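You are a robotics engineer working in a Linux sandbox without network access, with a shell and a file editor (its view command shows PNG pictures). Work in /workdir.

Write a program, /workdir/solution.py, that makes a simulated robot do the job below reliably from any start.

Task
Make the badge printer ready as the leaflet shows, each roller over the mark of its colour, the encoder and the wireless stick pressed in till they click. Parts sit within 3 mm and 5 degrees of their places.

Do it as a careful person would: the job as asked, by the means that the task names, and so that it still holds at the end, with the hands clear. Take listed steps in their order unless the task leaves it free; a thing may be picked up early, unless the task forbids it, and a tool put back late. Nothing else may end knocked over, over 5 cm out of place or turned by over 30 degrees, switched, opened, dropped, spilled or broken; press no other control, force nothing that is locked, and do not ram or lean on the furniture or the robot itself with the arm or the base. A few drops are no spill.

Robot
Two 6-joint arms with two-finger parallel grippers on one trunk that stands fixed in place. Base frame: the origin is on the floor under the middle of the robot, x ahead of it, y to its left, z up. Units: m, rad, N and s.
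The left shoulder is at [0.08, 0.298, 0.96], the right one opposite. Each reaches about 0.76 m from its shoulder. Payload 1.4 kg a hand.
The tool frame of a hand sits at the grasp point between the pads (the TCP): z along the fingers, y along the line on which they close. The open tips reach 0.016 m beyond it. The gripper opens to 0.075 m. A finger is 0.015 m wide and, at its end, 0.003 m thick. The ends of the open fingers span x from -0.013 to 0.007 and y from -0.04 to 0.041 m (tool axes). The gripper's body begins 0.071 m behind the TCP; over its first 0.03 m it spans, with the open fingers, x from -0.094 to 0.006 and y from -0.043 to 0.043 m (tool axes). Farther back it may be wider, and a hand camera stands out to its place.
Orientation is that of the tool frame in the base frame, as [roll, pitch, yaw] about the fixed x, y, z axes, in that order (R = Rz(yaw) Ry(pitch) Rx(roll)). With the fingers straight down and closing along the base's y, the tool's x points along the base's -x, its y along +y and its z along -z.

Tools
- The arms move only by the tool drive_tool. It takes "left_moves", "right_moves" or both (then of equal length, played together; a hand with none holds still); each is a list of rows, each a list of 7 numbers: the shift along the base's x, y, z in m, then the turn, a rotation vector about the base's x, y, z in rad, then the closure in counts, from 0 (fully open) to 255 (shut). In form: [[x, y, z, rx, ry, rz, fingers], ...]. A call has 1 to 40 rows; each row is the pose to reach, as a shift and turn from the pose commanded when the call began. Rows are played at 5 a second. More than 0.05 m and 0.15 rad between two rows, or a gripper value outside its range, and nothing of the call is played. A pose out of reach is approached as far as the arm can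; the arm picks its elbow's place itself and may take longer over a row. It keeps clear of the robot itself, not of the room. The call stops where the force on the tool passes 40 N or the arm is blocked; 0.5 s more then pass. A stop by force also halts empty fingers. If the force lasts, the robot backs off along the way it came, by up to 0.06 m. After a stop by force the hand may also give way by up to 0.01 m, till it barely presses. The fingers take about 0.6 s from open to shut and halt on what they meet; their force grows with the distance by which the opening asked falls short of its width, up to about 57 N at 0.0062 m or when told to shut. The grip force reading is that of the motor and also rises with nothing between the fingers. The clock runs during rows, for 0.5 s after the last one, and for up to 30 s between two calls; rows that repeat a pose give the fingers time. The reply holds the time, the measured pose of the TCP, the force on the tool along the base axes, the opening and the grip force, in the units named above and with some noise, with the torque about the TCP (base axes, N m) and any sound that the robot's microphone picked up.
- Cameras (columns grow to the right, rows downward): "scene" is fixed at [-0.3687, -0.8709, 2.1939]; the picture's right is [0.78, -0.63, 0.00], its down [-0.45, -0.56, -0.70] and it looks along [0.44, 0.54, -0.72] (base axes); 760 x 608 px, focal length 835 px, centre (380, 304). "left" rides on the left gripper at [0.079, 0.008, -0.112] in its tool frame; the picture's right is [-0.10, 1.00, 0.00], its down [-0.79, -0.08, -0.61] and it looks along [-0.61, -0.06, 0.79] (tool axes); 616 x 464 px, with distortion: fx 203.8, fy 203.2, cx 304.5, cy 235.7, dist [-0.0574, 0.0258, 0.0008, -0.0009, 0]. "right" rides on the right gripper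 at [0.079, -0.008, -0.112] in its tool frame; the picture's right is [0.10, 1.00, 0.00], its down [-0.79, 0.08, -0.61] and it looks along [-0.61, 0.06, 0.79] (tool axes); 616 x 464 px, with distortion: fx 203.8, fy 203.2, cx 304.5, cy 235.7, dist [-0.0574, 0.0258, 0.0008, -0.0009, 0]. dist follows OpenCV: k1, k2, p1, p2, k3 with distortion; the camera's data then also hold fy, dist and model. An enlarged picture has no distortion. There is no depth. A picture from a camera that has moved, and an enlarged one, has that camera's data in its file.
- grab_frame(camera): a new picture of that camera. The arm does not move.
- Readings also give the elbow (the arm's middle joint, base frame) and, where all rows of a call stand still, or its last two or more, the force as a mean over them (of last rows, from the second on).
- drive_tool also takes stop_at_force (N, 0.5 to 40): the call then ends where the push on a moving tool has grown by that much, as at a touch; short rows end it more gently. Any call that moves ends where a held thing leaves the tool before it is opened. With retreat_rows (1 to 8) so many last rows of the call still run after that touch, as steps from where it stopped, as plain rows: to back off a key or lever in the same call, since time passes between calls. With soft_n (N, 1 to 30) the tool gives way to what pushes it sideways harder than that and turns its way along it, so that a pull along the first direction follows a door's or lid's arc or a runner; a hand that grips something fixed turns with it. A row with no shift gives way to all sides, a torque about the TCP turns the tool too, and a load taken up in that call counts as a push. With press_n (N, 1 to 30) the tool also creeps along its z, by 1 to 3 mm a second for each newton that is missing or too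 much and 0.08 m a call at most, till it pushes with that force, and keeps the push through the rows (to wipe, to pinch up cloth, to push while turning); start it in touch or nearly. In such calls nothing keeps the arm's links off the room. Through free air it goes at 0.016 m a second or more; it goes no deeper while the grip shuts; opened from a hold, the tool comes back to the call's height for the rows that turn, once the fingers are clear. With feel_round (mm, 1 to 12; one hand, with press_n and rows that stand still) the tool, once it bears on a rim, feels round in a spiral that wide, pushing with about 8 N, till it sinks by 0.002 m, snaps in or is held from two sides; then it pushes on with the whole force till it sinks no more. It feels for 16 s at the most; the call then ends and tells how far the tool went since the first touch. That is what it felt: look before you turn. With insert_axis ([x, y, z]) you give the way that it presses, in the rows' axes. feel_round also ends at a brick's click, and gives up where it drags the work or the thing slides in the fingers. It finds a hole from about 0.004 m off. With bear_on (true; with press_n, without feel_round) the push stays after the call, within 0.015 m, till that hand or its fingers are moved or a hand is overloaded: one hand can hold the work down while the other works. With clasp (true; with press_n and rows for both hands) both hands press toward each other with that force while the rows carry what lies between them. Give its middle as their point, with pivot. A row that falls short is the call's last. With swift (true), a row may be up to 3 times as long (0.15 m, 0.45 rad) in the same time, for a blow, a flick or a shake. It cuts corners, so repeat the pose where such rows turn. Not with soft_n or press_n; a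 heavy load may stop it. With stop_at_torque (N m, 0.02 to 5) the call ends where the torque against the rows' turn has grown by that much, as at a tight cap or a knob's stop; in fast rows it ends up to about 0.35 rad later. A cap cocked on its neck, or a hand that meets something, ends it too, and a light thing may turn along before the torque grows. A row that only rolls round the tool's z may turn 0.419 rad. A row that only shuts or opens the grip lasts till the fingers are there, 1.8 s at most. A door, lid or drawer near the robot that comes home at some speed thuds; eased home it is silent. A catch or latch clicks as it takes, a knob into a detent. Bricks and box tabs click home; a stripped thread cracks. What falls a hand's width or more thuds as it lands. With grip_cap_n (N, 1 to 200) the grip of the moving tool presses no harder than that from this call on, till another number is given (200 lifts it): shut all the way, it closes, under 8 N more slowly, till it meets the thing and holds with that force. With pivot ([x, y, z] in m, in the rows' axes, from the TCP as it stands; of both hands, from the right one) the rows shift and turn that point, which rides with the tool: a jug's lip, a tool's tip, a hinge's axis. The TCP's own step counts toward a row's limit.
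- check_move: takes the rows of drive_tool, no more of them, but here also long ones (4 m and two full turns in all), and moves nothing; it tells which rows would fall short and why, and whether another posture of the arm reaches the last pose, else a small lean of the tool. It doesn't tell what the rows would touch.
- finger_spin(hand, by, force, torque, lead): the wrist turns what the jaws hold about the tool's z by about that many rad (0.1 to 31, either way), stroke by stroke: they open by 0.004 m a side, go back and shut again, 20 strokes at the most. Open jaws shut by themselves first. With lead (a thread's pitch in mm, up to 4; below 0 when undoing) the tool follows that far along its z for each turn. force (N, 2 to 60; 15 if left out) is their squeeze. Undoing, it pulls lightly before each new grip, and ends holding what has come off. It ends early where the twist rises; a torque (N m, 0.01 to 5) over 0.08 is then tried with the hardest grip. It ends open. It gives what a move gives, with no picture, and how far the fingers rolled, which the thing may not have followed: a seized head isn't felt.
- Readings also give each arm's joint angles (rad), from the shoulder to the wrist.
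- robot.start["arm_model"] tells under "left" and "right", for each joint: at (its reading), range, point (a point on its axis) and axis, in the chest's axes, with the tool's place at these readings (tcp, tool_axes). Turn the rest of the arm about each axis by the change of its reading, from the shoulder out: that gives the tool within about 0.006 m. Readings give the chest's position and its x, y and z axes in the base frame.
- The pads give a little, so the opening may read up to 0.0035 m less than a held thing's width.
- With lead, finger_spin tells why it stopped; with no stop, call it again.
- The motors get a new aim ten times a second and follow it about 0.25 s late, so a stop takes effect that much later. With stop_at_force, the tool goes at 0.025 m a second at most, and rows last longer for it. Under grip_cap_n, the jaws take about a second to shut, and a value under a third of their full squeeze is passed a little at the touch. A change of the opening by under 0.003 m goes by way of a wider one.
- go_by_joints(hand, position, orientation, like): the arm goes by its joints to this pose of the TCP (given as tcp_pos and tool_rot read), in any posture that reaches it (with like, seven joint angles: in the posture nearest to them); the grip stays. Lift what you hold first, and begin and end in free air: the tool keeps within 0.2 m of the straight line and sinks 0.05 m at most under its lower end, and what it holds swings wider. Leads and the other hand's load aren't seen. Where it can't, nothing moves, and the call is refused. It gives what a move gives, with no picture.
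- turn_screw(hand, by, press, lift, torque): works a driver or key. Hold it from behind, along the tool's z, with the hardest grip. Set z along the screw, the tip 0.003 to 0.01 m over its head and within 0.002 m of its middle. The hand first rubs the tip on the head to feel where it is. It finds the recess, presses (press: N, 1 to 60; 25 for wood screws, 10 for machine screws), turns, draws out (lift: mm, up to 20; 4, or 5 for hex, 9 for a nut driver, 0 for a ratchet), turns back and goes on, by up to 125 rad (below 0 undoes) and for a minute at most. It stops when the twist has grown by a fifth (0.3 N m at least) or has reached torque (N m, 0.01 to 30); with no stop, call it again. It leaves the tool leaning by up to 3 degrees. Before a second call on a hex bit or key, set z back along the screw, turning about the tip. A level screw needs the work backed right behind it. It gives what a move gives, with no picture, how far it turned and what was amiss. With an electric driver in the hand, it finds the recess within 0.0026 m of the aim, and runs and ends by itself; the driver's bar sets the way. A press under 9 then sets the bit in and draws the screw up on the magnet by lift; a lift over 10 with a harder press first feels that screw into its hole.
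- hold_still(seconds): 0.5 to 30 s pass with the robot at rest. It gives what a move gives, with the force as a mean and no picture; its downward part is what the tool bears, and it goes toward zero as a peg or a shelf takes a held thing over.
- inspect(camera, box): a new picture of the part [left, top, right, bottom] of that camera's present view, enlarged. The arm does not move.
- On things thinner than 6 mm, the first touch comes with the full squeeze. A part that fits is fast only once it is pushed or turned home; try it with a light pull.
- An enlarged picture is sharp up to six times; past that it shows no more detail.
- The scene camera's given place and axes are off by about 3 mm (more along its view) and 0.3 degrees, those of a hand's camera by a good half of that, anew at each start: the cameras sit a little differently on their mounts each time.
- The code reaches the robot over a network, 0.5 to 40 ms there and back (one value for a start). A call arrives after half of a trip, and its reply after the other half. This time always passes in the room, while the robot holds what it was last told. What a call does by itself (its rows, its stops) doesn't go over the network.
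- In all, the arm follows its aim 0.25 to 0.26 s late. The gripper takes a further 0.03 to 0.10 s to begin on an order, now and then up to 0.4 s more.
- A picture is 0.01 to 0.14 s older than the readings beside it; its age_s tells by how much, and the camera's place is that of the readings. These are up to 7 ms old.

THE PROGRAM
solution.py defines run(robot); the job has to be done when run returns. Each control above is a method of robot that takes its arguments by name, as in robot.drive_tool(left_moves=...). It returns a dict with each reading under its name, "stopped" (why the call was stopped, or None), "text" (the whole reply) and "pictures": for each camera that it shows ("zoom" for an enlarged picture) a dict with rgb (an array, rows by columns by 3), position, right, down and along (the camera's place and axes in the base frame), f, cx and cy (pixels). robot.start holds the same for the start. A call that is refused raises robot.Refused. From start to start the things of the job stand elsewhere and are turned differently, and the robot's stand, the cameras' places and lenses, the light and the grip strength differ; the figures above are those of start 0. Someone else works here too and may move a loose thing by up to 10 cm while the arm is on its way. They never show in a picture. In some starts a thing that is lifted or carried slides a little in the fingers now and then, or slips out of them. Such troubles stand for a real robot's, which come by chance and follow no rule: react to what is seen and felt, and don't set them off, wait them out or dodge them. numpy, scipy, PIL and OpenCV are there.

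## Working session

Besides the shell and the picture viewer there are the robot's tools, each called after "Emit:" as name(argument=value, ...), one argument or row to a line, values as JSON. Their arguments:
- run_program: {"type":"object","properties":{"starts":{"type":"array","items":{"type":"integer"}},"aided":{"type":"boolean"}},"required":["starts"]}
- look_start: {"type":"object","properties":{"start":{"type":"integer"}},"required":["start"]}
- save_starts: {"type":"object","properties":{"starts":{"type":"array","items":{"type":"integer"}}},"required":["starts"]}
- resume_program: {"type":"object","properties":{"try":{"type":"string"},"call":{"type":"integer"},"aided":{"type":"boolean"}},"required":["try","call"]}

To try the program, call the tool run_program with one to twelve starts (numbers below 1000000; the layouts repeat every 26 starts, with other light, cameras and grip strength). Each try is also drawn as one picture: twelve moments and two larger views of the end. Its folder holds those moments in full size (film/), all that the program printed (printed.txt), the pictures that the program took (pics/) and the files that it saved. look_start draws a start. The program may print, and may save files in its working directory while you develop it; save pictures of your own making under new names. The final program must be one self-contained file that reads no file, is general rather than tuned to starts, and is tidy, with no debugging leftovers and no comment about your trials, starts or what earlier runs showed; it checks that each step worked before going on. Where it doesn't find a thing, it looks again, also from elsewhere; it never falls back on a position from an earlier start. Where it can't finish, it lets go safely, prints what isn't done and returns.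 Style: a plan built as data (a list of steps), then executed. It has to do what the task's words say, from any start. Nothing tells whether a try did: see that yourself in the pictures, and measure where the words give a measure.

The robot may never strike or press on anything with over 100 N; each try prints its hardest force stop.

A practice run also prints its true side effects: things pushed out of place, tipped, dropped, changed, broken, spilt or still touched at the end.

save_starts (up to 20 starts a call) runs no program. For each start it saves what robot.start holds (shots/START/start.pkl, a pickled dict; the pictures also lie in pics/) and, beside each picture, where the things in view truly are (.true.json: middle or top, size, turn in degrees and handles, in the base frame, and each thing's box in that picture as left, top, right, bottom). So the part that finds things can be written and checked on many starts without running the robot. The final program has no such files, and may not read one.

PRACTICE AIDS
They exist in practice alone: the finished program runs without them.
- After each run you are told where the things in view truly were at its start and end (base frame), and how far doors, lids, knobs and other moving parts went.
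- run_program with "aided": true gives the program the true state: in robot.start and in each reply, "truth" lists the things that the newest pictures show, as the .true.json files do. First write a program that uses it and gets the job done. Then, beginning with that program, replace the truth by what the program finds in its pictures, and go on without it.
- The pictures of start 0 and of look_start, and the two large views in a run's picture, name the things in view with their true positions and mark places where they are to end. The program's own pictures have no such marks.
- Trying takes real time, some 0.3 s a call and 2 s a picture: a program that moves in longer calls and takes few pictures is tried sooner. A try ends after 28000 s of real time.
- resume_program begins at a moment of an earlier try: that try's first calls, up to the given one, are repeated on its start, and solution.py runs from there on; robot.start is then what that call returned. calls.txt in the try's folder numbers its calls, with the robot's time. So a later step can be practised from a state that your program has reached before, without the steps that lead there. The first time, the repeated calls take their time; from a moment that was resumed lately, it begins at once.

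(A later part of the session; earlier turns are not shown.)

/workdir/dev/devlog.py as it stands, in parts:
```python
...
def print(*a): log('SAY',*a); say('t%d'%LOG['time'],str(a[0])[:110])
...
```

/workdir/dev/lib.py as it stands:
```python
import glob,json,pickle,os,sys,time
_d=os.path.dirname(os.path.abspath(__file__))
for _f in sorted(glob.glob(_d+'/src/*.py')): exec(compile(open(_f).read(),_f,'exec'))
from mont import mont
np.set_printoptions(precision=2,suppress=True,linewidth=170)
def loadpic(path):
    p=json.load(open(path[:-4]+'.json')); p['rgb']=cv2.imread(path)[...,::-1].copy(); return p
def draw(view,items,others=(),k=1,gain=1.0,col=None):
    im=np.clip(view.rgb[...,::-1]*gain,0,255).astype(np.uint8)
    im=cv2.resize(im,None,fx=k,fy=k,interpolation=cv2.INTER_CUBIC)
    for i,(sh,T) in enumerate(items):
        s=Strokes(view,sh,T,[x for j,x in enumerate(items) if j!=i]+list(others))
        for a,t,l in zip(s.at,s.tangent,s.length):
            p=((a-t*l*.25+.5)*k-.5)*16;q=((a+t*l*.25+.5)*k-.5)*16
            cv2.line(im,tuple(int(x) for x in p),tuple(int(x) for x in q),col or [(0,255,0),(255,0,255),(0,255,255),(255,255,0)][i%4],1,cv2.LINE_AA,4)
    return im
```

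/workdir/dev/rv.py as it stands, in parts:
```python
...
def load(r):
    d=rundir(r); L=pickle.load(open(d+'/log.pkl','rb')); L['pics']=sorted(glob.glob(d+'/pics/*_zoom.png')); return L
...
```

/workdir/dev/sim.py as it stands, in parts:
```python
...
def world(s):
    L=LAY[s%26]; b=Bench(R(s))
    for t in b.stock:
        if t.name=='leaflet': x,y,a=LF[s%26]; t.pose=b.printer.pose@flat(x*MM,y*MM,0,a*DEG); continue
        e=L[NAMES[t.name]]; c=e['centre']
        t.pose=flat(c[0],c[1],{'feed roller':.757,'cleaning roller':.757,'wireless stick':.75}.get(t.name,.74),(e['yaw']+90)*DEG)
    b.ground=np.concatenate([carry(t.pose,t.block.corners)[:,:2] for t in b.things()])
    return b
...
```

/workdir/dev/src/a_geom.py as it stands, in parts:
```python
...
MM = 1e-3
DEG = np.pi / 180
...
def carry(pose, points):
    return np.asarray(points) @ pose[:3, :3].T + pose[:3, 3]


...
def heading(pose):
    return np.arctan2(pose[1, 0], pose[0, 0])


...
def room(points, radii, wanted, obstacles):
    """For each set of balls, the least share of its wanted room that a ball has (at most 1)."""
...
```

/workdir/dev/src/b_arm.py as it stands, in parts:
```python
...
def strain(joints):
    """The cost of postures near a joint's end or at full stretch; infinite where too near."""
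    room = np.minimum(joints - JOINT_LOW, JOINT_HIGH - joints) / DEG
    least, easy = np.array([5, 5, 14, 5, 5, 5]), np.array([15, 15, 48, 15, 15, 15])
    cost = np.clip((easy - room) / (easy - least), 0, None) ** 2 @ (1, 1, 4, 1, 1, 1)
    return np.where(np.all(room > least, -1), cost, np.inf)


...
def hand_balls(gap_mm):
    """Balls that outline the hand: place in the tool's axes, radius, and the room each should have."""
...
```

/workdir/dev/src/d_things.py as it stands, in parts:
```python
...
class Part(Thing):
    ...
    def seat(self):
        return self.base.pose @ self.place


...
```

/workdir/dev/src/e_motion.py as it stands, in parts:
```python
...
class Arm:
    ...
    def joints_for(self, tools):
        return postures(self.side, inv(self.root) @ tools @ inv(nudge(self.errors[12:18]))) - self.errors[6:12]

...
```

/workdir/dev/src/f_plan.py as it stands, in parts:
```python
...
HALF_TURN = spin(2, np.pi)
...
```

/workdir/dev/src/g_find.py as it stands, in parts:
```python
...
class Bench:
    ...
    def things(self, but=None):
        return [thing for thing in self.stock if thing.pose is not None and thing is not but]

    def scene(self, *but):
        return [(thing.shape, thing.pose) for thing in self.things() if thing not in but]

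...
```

```bash
cd /workdir/runs; sed -n 452,540p 017_start12/log.txt | cut -c1-170 | grep -v "sd\[[47]\.[0-9] [012]\.[0-9] [47]" | head -70; cd ../dev; python rv.py 017_start1/ 45 46r
```

```text
PLAN card stack right cost3.1 w57 gap 65 skew0/10 tilt22 q[  4  58  61  77 -15  17] -> tilt22 q[ 11  56  43  68 -17 103] to [580.1 -104.7 831.5] c226 18.9s
  r p28 dq[-14.3 -0.3 23.7 17.0 -22.9 0.3] miss[0.2 -0.1 -0.2 0.3 0.2 0.4] mm[-0.2 1.1 1.2] gap65.0 t480 c227 
    pic87 card stack q0.65 n59 d[-1.5 2.2 -2.2 0.3 -0.1 -0.2] sd[1.6 1.5 1.3 0.3 0.3 0.5]
  r p8 dq[-0.4 3.5 3.1 -6.3 -0.4 -0.3] miss[0.1 0.0 -0.2 0.3 0.3 -0.0] mm[-0.2 0.1 0.8] gap65.0 t483 c229 
    pic88 card stack q0.68 n67 d[-0.6 -0.2 0.3 0.2 0.3 -0.0] sd[0.9 0.8 0.7 0.3 0.3 0.2]
  r p8 dq[-0.1 2.5 0.3 -2.8 -0.1 0.1] miss[0.1 -0.3 0.4 -0.2 0.1 -0.0] mm[-0.7 -0.0 0.3] gap65.0 t485 c231 
  fingers 0.0 -> 55.1
  r p8 dq[-0.0 -3.9 -1.2 5.1 0.0 -0.0] miss[0.1 0.5 0.4 -0.4 -0.0 0.0] mm[-1.9 0.4 -4.3] gap55.1 t490 c233 
    pic89 card stack q0.74 n51 d[0.1 -1.0 -0.1 1.0 0.5 -0.0] sd[2.3 7.7 6.9 11.8 5.0 5.3]
    pic89 card stack q0.74 n52 d[0.2 -1.0 -0.2 1.0 0.4 0.0] sd[1.1 4.4 3.9 6.9 1.2 1.7]
    pic89 card stack q0.74 n51 d[0.1 -1.0 -0.1 1.0 0.5 -0.0] sd[2.3 7.7 6.9 11.8 5.0 5.3]
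RELEASE cost1.0 gap64 drop0.03 at[580.0 -104.8 -0.2] wanted [580.1 -104.7 -0.2]
  r p28 dq[8.3 -1.0 -23.8 -6.0 -0.9 85.5] miss[-0.0 -0.3 0.6 -0.1 0.2 0.3] mm[-1.2 -0.8 -0.8] gap55.1 t497 c235 REL[1.7 1.0 73.0 -0.5 -0.1 179.6]
    pic90 card stack q0.73 n52 d[-0.0 0.1 0.0 -0.1 0.0 -0.0] sd[0.2 0.3 0.3 0.5 0.3 0.3]
    pic90 card stack q0.73 n52 d[-0.0 0.1 0.1 -0.2 0.1 -0.1] sd[1.1 4.4 3.9 6.9 1.2 1.7]
    pic90 card stack q0.73 n52 d[-0.0 0.1 0.1 -0.2 0.1 -0.1] sd[2.4 7.7 6.9 11.8 5.0 5.4]
    pic90 printer q0.60 n100 d[1.2 -2.6 1.4 -0.0 -0.2 -0.1] sd[1.8 1.9 1.5 0.3 0.3 0.3]
    pic90 hood q0.31 n16 d[0.5 0.8 0.4 -0.1 -0.0 -0.0] sd[0.4 0.4 0.8 0.3 0.2 0.2]
    pic90 hood q0.70 n36 d[0.4 4.0 1.0 -0.0 0.0 -0.1] sd[3.9 3.7 3.8 0.7 0.6 0.6]
    pic90 hopper q0.35 n20 d[0.5 0.3 0.3 -0.0 -0.4 0.1] sd[0.7 0.5 0.8 0.3 0.6 0.3]
    pic90 hopper q0.48 n22 d[2.3 -3.3 0.1 -0.1 -0.0 -0.1] sd[3.7 3.7 3.6 0.7 0.8 0.7]
  r p8 dq[0.6 -0.0 3.7 -4.4 -0.0 0.5] miss[-0.1 -0.1 -0.5 0.4 -0.1 0.1] mm[1.1 -0.9 3.2] gap55.1 t500 c237 REL[-1.0 0.4 58.4 0.2 0.2 179.8]
    pic91 card stack q0.76 n53 d[-0.0 0.1 0.0 -0.1 0.0 -0.0] sd[0.2 0.3 0.3 0.5 0.3 0.3]
    pic91 card stack q0.76 n53 d[-0.0 0.0 0.1 -0.2 0.1 -0.0] sd[1.1 4.4 3.9 6.9 1.2 1.7]
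    pic91 card stack q0.76 n53 d[-0.0 0.0 0.1 -0.2 0.2 -0.0] sd[2.4 7.7 6.9 11.8 5.0 5.4]
    pic91 printer q0.58 n94 d[2.1 -2.3 -0.5 -0.2 -0.5 0.2] sd[1.7 1.5 2.0 0.6 0.7 0.4]
    pic91 hood q0.86 n45 d[0.5 -0.2 0.5 0.2 0.4 -0.0] sd[0.4 0.4 1.0 0.5 0.3 0.2]
    pic91 hopper q0.34 n12 d[0.1 -0.1 -0.1 0.0 -0.0 -0.1] sd[0.4 0.3 0.5 0.3 0.3 0.2]
    pic91 hopper q0.64 n14 d[1.8 0.5 1.0 0.1 -0.0 0.2] sd[3.6 3.6 3.5 0.7 0.7 0.6]
  r p5 dq[0.0 0.0 0.0 0.0 0.7 -0.8] miss[-0.1 -0.0 -0.0 0.1 0.1 -0.1] mm[0.3 -1.4 0.1] gap55.1 t501 c239 REL[-1.5 1.0 56.5 0.5 -1.2 180.0]
  r p5 dq[0.0 0.2 0.0 0.0 -0.4 0.2] miss[-0.1 0.3 -0.1 0.1 0.3 -0.0] mm[0.4 -1.7 -2.7] gap55.1 t503 c240 REL[-1.1 1.6 52.4 -0.4 -1.1 179.7]
  r p5 dq[0.0 0.0 0.0 0.0 -0.6 0.0] miss[0.0 0.1 -0.1 -0.0 -0.0 -0.1] mm[0.3 0.1 -0.2] gap55.1 t504 c241 REL[-0.8 -0.3 53.1 -0.5 -0.2 179.9]
    pic92 card stack q0.73 n51 d[-0.0 0.0 0.0 -0.0 0.0 0.0] sd[0.2 0.3 0.3 0.5 0.3 0.3]
    pic92 card stack q0.74 n51 d[-0.1 0.0 0.1 0.1 0.2 0.1] sd[1.1 4.4 3.9 6.9 1.2 1.7]
    pic92 card stack q0.72 n49 d[-0.2 0.1 0.4 0.2 0.6 0.2] sd[2.4 7.7 6.9 11.8 5.0 5.4]
    pic92 printer q0.55 n96 d[4.1 -3.5 -1.3 -0.4 -0.5 -0.3] sd[1.7 1.9 2.2 0.6 0.6 0.4]
    pic92 printer q0.51 n98 d[4.0 -4.1 -0.5 0.1 -0.3 -0.3] sd[4.4 4.2 4.4 0.9 0.8 0.7]
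    pic92 hood q0.62 n33 d[0.7 1.0 0.1 -0.1 0.3 -0.0] sd[0.4 0.3 0.9 0.4 0.3 0.2]
    pic92 hopper q0.46 n13 d[0.6 -0.1 0.0 0.0 0.2 -0.1] sd[0.4 0.3 0.4 0.3 0.3 0.2]
    pic92 hopper q0.51 n16 d[-2.3 1.7 0.8 0.0 0.3 -0.4] sd[3.6 3.6 3.5 0.7 0.7 0.6]
  r p5 dq[0.0 -0.4 0.0 0.0 0.9 0.5] miss[-0.1 -0.2 0.3 -0.2 -0.1 -0.1] mm[0.2 -0.6 1.1] gap55.1 t506 c243 REL[-0.9 0.4 56.2 -0.3 -0.2 179.7]
  r p5 dq[0.0 0.0 0.0 -0.2 -0.2 -0.3] miss[-0.0 0.0 -0.2 -0.1 0.3 0.0] mm[1.3 -0.5 0.3] gap55.1 t508 c244 REL[-2.8 0.3 57.0 0.5 -0.3 179.9]
  r p5 dq[0.0 0.2 0.0 0.3 -0.3 0.0] miss[-0.1 0.0 0.3 0.1 0.0 -0.0] mm[-1.0 -1.1 -1.8] gap55.1 t509 c245 REL[0.1 0.8 53.2 -0.8 -0.2 179.9]
    pic93 card stack q0.74 n51 d[-0.0 -0.0 -0.0 -0.1 0.0 -0.0] sd[0.2 0.3 0.3 0.5 0.3 0.3]
    pic93 card stack q0.74 n51 d[-0.0 -0.1 -0.1 -0.3 0.1 -0.1] sd[1.1 4.4 3.9 6.9 1.2 1.7]
    pic93 card stack q0.73 n51 d[-0.0 -0.1 -0.0 -0.3 0.1 -0.1] sd[2.4 7.7 6.9 11.8 5.0 5.4]
    pic93 printer q0.55 n104 d[1.0 -0.7 0.2 0.0 -0.1 -0.0] sd[1.2 1.5 1.1 0.3 0.2 0.2]
    pic93 printer q0.51 n120 d[1.1 -4.1 1.3 0.9 -0.1 -0.2] sd[4.2 4.1 3.9 0.7 0.6 0.6]
    pic93 hood q0.83 n34 d[0.3 -0.5 0.5 0.3 0.1 -0.1] sd[0.3 0.3 0.6 0.2 0.2 0.2]
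    pic93 hopper q0.41 n16 d[0.3 0.3 0.1 -0.1 -0.0 -0.1] sd[0.3 0.3 0.4 0.3 0.2 0.2]
    pic93 hopper q0.62 n24 d[1.1 0.6 0.3 0.1 0.1 0.0] sd[3.6 3.6 3.5 0.7 0.6 0.6]
  r p5 dq[0.0 -0.3 0.0 0.0 0.3 0.0] miss[-0.1 0.4 -0.3 0.1 0.0 0.0] mm[0.8 -1.3 -2.1] gap55.1 t511 c247 REL[-1.8 1.0 52.9 -0.8 -1.0 179.8]
  r p5 dq[0.0 0.0 0.0 0.0 -0.4 -0.4] miss[-0.0 -0.0 0.0 -0.0 0.0 0.1] mm[0.1 -0.1 -0.1] gap55.1 t513 c248 REL[-1.2 -0.2 53.4 0.8 0.4 -179.8]
    pic94 card stack q0.74 n51 d[-0.0 -0.0 -0.0 -0.0 0.0 -0.0] sd[0.2 0.3 0.3 0.5 0.3 0.3]
    pic94 card stack q0.74 n51 d[-0.0 -0.0 -0.1 -0.1 0.0 -0.0] sd[1.1 4.4 3.9 6.9 1.2 1.8]
    pic94 card stack q0.74 n51 d[-0.0 -0.0 -0.1 -0.1 0.1 0.0] sd[2.4 7.7 6.9 11.8 5.0 5.4]
    pic94 printer q0.54 n99 d[2.5 -2.8 -0.6 -0.2 -0.2 -0.1] sd[1.6 1.7 2.0 0.6 0.6 0.3]
    pic94 printer q0.52 n126 d[2.4 -3.5 0.9 0.7 -0.1 -0.2] sd[4.4 4.2 4.3 0.8 0.8 0.7]
    pic94 hood q0.33 n17 d[0.4 0.2 0.1 -0.2 0.2 -0.0] sd[0.4 0.3 0.8 0.4 0.3 0.2]
    pic94 hood q0.68 n38 d[0.5 2.2 0.9 0.4 0.2 -0.0] sd[3.9 3.6 3.8 0.7 0.7 0.6]
    pic94 hopper q0.53 n21 d[0.5 0.3 0.2 -0.1 -0.2 -0.2] sd[0.6 0.4 0.7 0.3 0.6 0.2]
    pic94 hopper q0.59 n22 d[1.0 0.4 0.1 0.1 0.2 0.2] sd[3.7 3.6 3.6 0.7 0.8 0.6]
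  r p5 dq[0.0 -0.2 0.0 -0.2 0.3 0.4] miss[-0.0 0.1 -0.2 0.4 0.2 -0.2] mm[-0.5 -0.9 -0.6] gap55.1 t514 c250 REL[-0.6 0.8 54.4 0.2 1.5 -179.8]
  r p5 dq[0.0 0.0 0.0 0.0 -0.3 0.6] miss[-0.1 -0.0 0.0 -0.1 0.1 0.2] mm[0.8 -1.2 -0.1] gap55.1 t516 c251 REL[-1.4 1.1 54.8 -0.5 -1.0 179.4]
  r p5 dq[0.0 0.0 0.0 0.0 -0.4 -0.3] miss[-0.0 -0.1 0.1 -0.1 -0.0 0.0] mm[0.1 -0.2 0.2] gap55.1 t518 c252 REL[-0.9 0.1 55.5 -0.4 -0.5 179.7]
    pic95 card stack q0.77 n53 d[-0.0 -0.0 0.0 0.1 -0.0 0.0] sd[0.2 0.3 0.3 0.5 0.3 0.3]
    pic95 card stack q0.77 n53 d[-0.0 -0.0 0.0 0.2 -0.1 0.1] sd[1.1 4.4 3.9 6.9 1.2 1.8]
    pic95 card stack q0.77 n53 d[0.0 -0.0 0.0 0.2 -0.1 0.1] sd[2.4 7.7 6.9 11.8 5.0 5.4]
    pic95 printer q0.53 n96 d[1.5 -1.2 -0.1 -0.1 -0.4 -0.0] sd[1.4 1.5 1.1 0.3 0.4 0.2]
    pic95 printer q0.48 n110 d[2.1 -6.4 0.2 -0.9 -1.0 0.0] sd[4.3 4.1 3.9 0.7 0.7 0.6]Traceback (most recent call last):
  File "/workdir/dev/rv.py", line 14, in <module>
    L=load(sys.argv[1]); ims=[]
  File "/workdir/dev/rv.py", line 10, in load
    d=rundir(r); L=pickle.load(open(d+'/log.pkl','rb')); L['pics']=sorted(glob.glob(d+'/pics/*_zoom.png')); return L
                               ~~~~^^^^^^^^^^^^^^^^^^^
NotADirectoryError: [Errno 20] Not a directory: '/workdir/runs/017_start1/calls.txt/log.pkl'
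```

View /workdir/dev/ov.png

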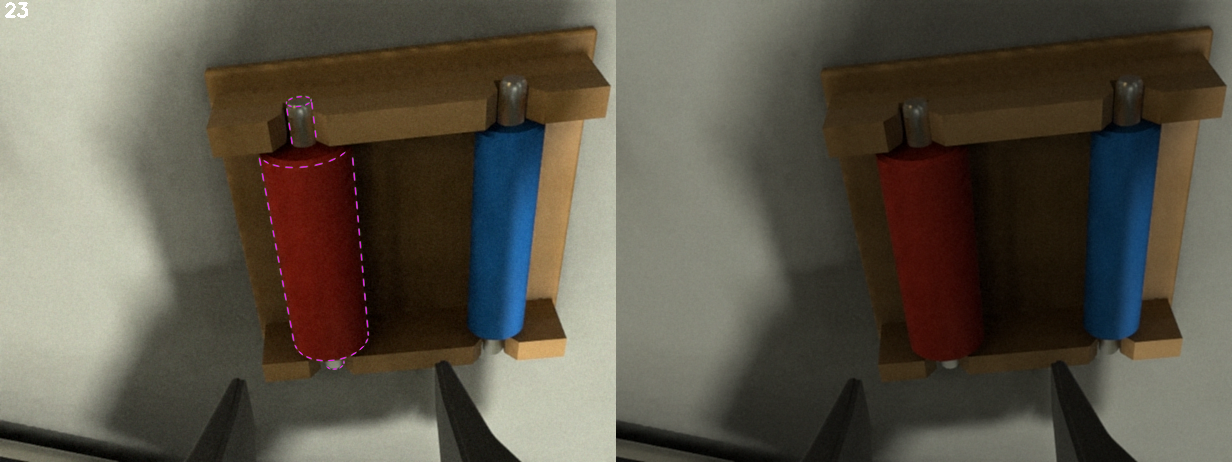

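```bash
cd /workdir/dev; sed -i "s|^def rundir(r): .*|def rundir(r): return '/workdir/runs/'+r if os.path.isdir('/workdir/runs/'+r) else sorted(glob.glob('/workdir/runs/%s*'%r))[0]|" rv.py; python rv.py 017_start1 45 46r; cp ov.png m1.png; python rv.py 017_start12 92 94 93 92r
```

```text
(no output)
```

View /workdir/dev/m1.png

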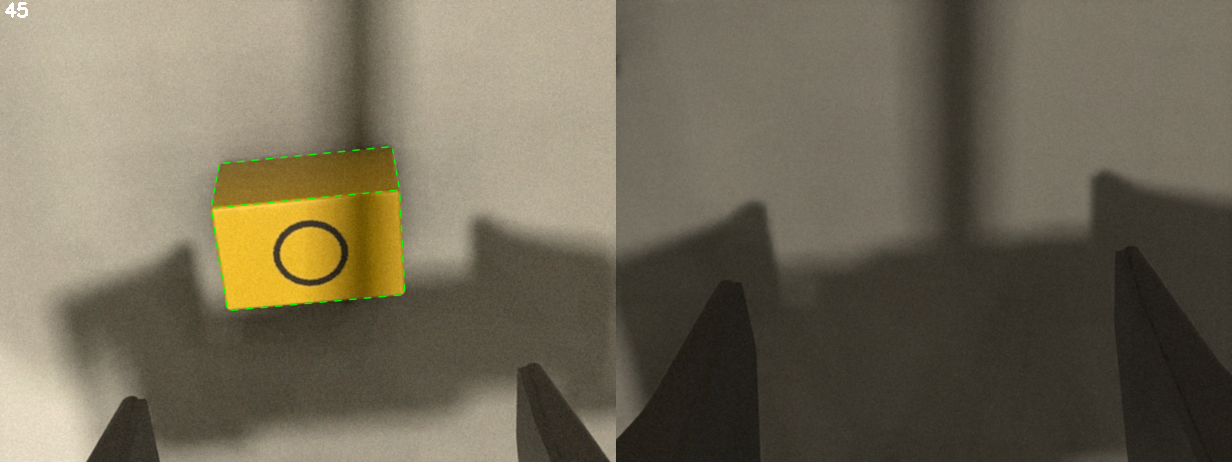

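View /workdir/dev/ov.png

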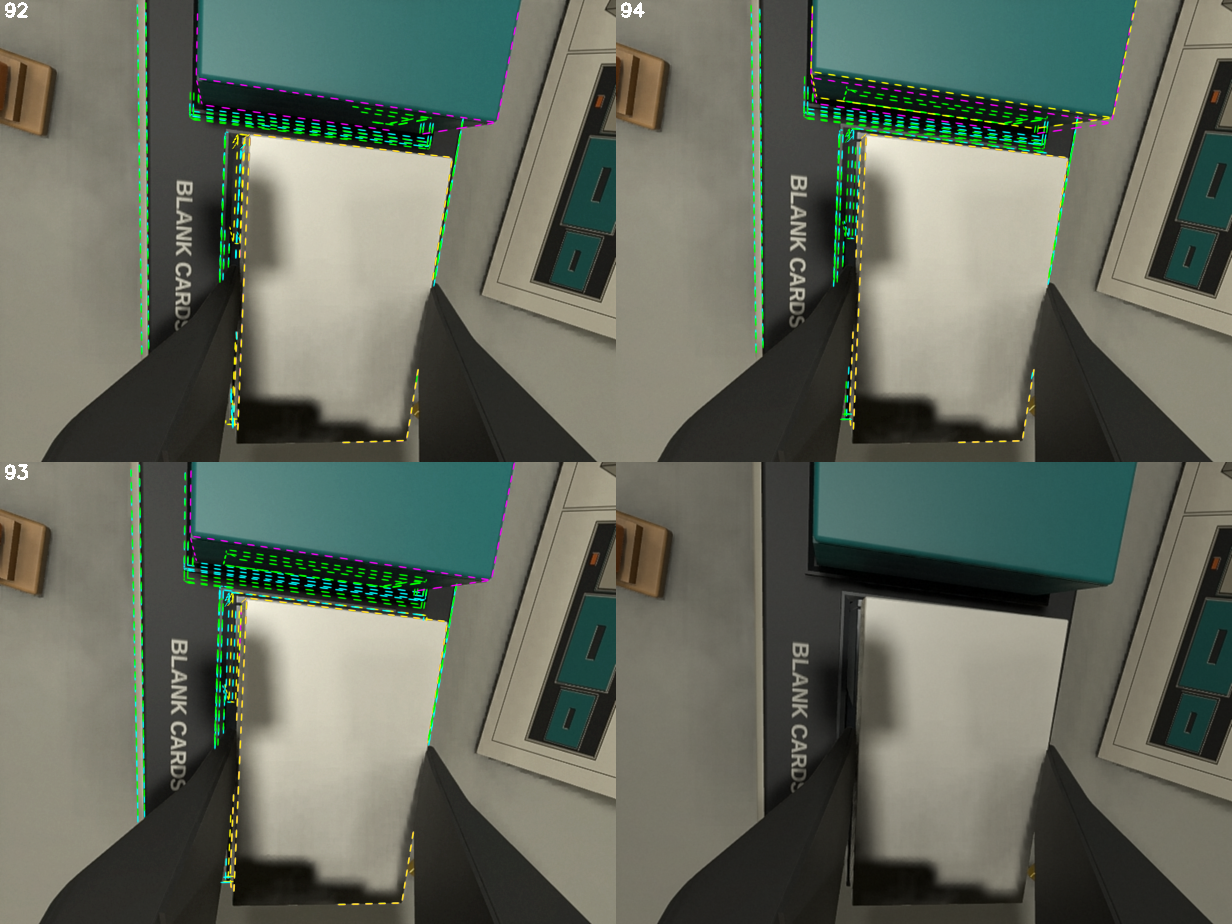

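```bash
cd /workdir/dev; cat t16.py; python - <<'P'
from sim import *
def top(s,names):
    b=world(s); im=np.full((620,760,3),255,np.uint8); k=650
    px=lambda p:(int(380-p[1]*k+60),int(620-(p[0]-0.03)*k))
    for side in (1,-1):
        for r in (.55,.65,.75): cv2.circle(im,px((.06,.3*side)),int(r*k),(200,200,200),1)
    for t in b.things():
        c=carry(t.pose,t.block.corners)[:4]
        cv2.polylines(im,[np.array([px(p) for p in c])],True,(0,0,255) if t.name in names else (0,0,0),1,cv2.LINE_AA)
        cv2.putText(im,t.name.split()[-1][:5],px(t.pose[:3,3]),0,.35,(120,0,0),1)
        if t.name in names: print(s,t.name,t.pose[:2,3],heading(t.pose)/DEG,[ (round(norm(t.pose[:2,3]-(.06,.3*q)),3),round(np.degrees(np.arctan2(t.pose[1,3]-.3*q,t.pose[0,3]-.06)))) for q in (1,-1)])
    cv2.putText(im,str(s),(5,20),0,.7,0,2)
    return im[:480]
ims=[top(7,['card stack']),top(8,['card stack']),top(11,['encoder']),top(15,['catcher','hood'])]
cv2.imwrite('ov.png',np.vstack([np.hstack(ims[:2]),np.hstack(ims[2:])]))
P
```

```text
from sim import *
def upto(s,name):
    b=world(s)
    for p in b.parts.values():
        if p.name.endswith(name): return b,p
        p.pose=p.seat()
def show(s,name):
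    b,p=upto(s,name); g=Grasps.of(p,True); ob=b.scene(p)
    print(s,p.name,'at',p.pose[:2,3],'yaw %.0f'%(heading(p.pose)/DEG),'seat',p.seat()[:3,3])
    for arm in b.arms:
        for tag,st in [('pick',Station(arm,p,g,p.pose,ob,PICK_SPARES))]+[('place%d'%(1000*(st.pose[2,3]-p.seat()[2,3])+.5),st) for st in seat_stations([arm],p,g,ob)[::2]]:
            e=st.costs.copy(); ks=np.flatnonzero(np.isfinite(e))
            if not len(ks): continue
            st.examine(ks); c=st.costs
            k=np.argmin(c if np.isfinite(c).any() else e); T=st.pose@g.tools[k]
            print('  ',arm.name,tag,'n reach',len(ks),'min %.2f'%e.min(),'n ok',np.isfinite(c).sum(),'min %.2f'%c.min(),'tilt',round(np.arccos(-T[2,2])/DEG),'w%d'%(g.widths[k]/MM),np.round(postures(arm.side,T)/DEG),end='')
            if not np.isfinite(c).any():
                r=np.array([arm.room(arm.joints_for(st.pose@g.tools[k])[None],min(g.widths[k]+st.spares[-1],.075),st.obstacles)[0] for k in ks])
                k=ks[r.argmax()]; T=st.pose@g.tools[k]; bl=hand_balls(round(min(g.widths[k]+st.spares[-1],.075)/MM)); sh=room(carry(T,bl[:,:3])[:,None],bl[:,3:4],bl[:,4:5],st.obstacles)
                print('  best room %.2f'%r.max(),'tilt',round(np.arccos(-T[2,2])/DEG),'w%d'%(g.widths[k]/MM),'ball',np.round(bl[sh.argmin()]/MM)[:3],'at',np.round(carry(T,bl[sh.argmin(),:3])/MM),end='')
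            print()
if __name__=='__main__':
  for a in sys.argv[1:]:
    s,n=a.split(':'); show(int(s),n)
7 card stack [ 0.72 -0.17] -8.0 [(np.float64(0.809), -36), (np.float64(0.668), 11)]
8 card stack [ 0.79 -0.16] 29.000000000000004 [(np.float64(0.866), -32), (np.float64(0.746), 11)]
11 encoder [0.69 0.33] 51.0 [(np.float64(0.627), 3), (np.float64(0.888), 45)]
15 hood [0.82 0.41] -33.0 [(np.float64(0.764), 8), (np.float64(1.038), 43)]
15 catcher [ 0.81 -0.27] 29.999999999999996 [(np.float64(0.941), -37), (np.float64(0.75), 2)]
```

View /workdir/dev/ov.png

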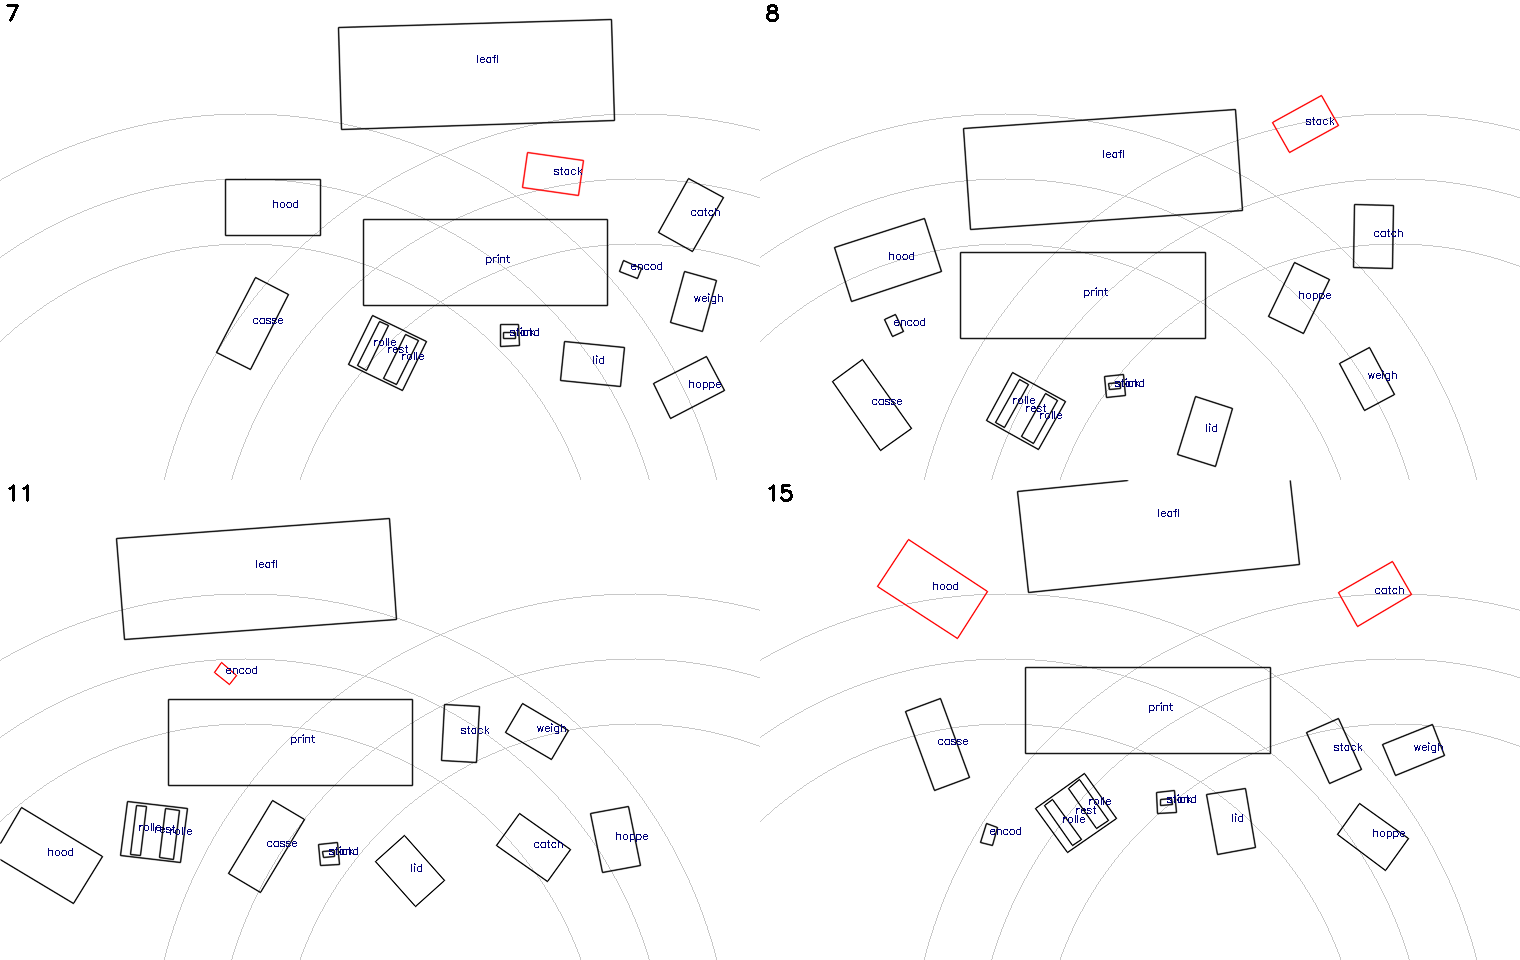

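```bash
cd /workdir/dev; grep -A16 "^PLAN feed roller" ../runs/017_start12/log.txt | sed -n 18,36p | cut -c1-170; cat > t39.py <<'P'
from rv import *
from sim import *
L=load('017_start12'); b=world(12); arm=b.arms[0]
mount=[v for v in L['rounds'][-1]['views'] if v['arm']=='left'][0]['mount']
p=b.parts['feed roller']; ob=b.scene(p)
seen=set()
for f in L['fits']:
    if f['name']=='feed roller' and f['who']=='observe_held' and f['n'] not in seen and len(seen)<3:
        seen.add(f['n']); hold=inv(f['cam']@inv(mount))@f['pose']; g=inv(hold)
        for flip in (np.eye(4),HALF_TURN):
            T=p.seat()@flip@g; q=arm.joints_for(T)
            if not np.isfinite(strain(q)): continue
            for gap in (25,27,31):
                bl=hand_balls(gap); sh=room(carry(T,bl[:,:3])[:,None],bl[:,3:4],bl[:,4:5],ob)
                print(f['n'],np.round(q/DEG),gap,'room %.2f'%sh.min(),np.round(bl[sh.argmin()]/MM)[:3],np.round(carry(inv(p.seat()),carry(T,bl[sh.argmin(),:3]))/MM,1))
P
python t39.py
```

```text
--
PLAN feed roller left cost2.7 w22 gap 39 tilt30 q[-32  30 109  12  -6  -9] -> tilt30 q[-28  58  43  53 -13 -23] to [580.6 50.8 811.4] c36 0.1s
  r p28 dq[-77.7 -13.2 33.9 -20.0 -6.5 -27.8] miss[0.0 -0.4 0.1 0.1 -0.1 -0.1] mm[-0.4 1.2 1.0] gap0.0 t104 c37 
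  l p28 dq[-54.0 12.7 33.0 -62.1 -10.9 -31.7] miss[0.0 0.1 0.2 0.4 0.0 -0.5] mm[-2.9 1.6 -2.4] gap39.9 t109 c38 
    pic23 feed roller q0.42 n18 d[0.2 -0.8 -0.2 -0.0 -0.0 -0.1] sd[1.9 2.2 1.5 0.4 0.3 1.1]
    pic23 feed roller q0.42 n18 d[0.5 -0.9 -0.5 -0.0 -0.1 -0.0] sd[4.0 4.2 3.8 0.7 0.7 1.2]
    pic24 roller rest q0.61 n92 d[0.2 -0.6 -0.2 -0.1 -0.0 0.1] sd[1.0 0.9 0.7 0.4 0.3 0.4]
  l p8 dq[0.1 5.1 2.2 -8.2 0.2 0.5] miss[-0.1 0.4 -0.2 0.6 0.2 0.3] mm[-2.6 0.8 -2.9] gap39.9 t113 c41 
    pic25 feed roller q0.45 n20 d[0.7 0.3 0.3 -0.0 0.0 0.1] sd[0.9 1.0 0.8 0.3 0.3 0.3]
    pic25 feed roller q0.46 n20 d[0.8 0.3 0.2 -0.0 0.1 0.1] sd[3.6 3.7 3.6 0.7 0.7 0.7]
  l p5 dq[0.0 -0.4 0.0 -0.5 -0.4 -0.2] miss[-0.0 -0.1 -0.0 0.0 0.1 -0.2] mm[0.0 -0.7 0.7] gap39.9 t115 c43 
  l p8 dq[0.1 4.2 1.1 -5.2 0.1 0.0] miss[-0.0 0.1 0.1 -0.1 -0.1 -0.0] mm[-0.8 0.7 -1.2] gap39.9 t117 c44 
  fingers 0.0 -> 20.5
  l p8 dq[0.0 -5.8 -1.7 7.5 0.0 0.0] miss[0.1 0.1 -0.2 0.2 0.0 0.1] mm[0.9 -0.1 0.4] gap20.5 t123 c46 
    pic26 feed roller q0.42 n20 d[0.4 0.0 2.0 0.0 0.1 0.1] sd[1.5 0.8 1.5 1.2 2.0 1.2]
    pic26 feed roller q0.43 n20 d[0.3 0.0 2.1 0.0 0.1 0.1] sd[4.0 0.8 4.1 1.2 7.0 1.2]
    pic26 feed roller q0.44 n20 d[0.3 0.0 2.1 0.3 0.1 0.1] sd[7.0 1.7 7.2 5.0 12.0 5.0]
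RELEASE cost1.5 gap29 dropNone at[457.2 13.2 0.0] wanted [580.6 50.8 -0.6]
--
26 [-28.  57.  44.  52. -13. -24.] 25 room -0.32 [  6. -15.  16.] [-10.5 -15.4  -7.6]
26 [-28.  57.  44.  52. -13. -24.] 27 room -0.01 [  6. -16.  16.] [-10.5 -16.4  -7.6]
26 [-28.  57.  44.  52. -13. -24.] 31 room -0.32 [  6. -16.  16.] [-10.5 -15.5  -7.6]
27 [-28.  57.  45.  52. -13. -24.] 25 room -0.27 [  6. -15.  16.] [-10.3 -15.5  -7.3]
27 [-28.  57.  45.  52. -13. -24.] 27 room 0.08 [  6. -16.  16.] [-10.3 -16.5  -7.3]
27 [-28.  57.  45.  52. -13. -24.] 31 room -0.23 [  6. -16.  16.] [-10.3 -15.6  -7.3]
32 [-28.  56.  45.  51. -14. -24.] 25 room 0.11 [  6. -15.  16.] [ -9.5 -15.4  -5.7]
32 [-28.  56.  45.  51. -14. -24.] 27 room 0.37 [  6. -16.  16.] [ -9.5 -16.4  -5.7]
32 [-28.  56.  45.  51. -14. -24.] 31 room 0.11 [  6. -16.  16.] [ -9.5 -15.5  -5.7]
```

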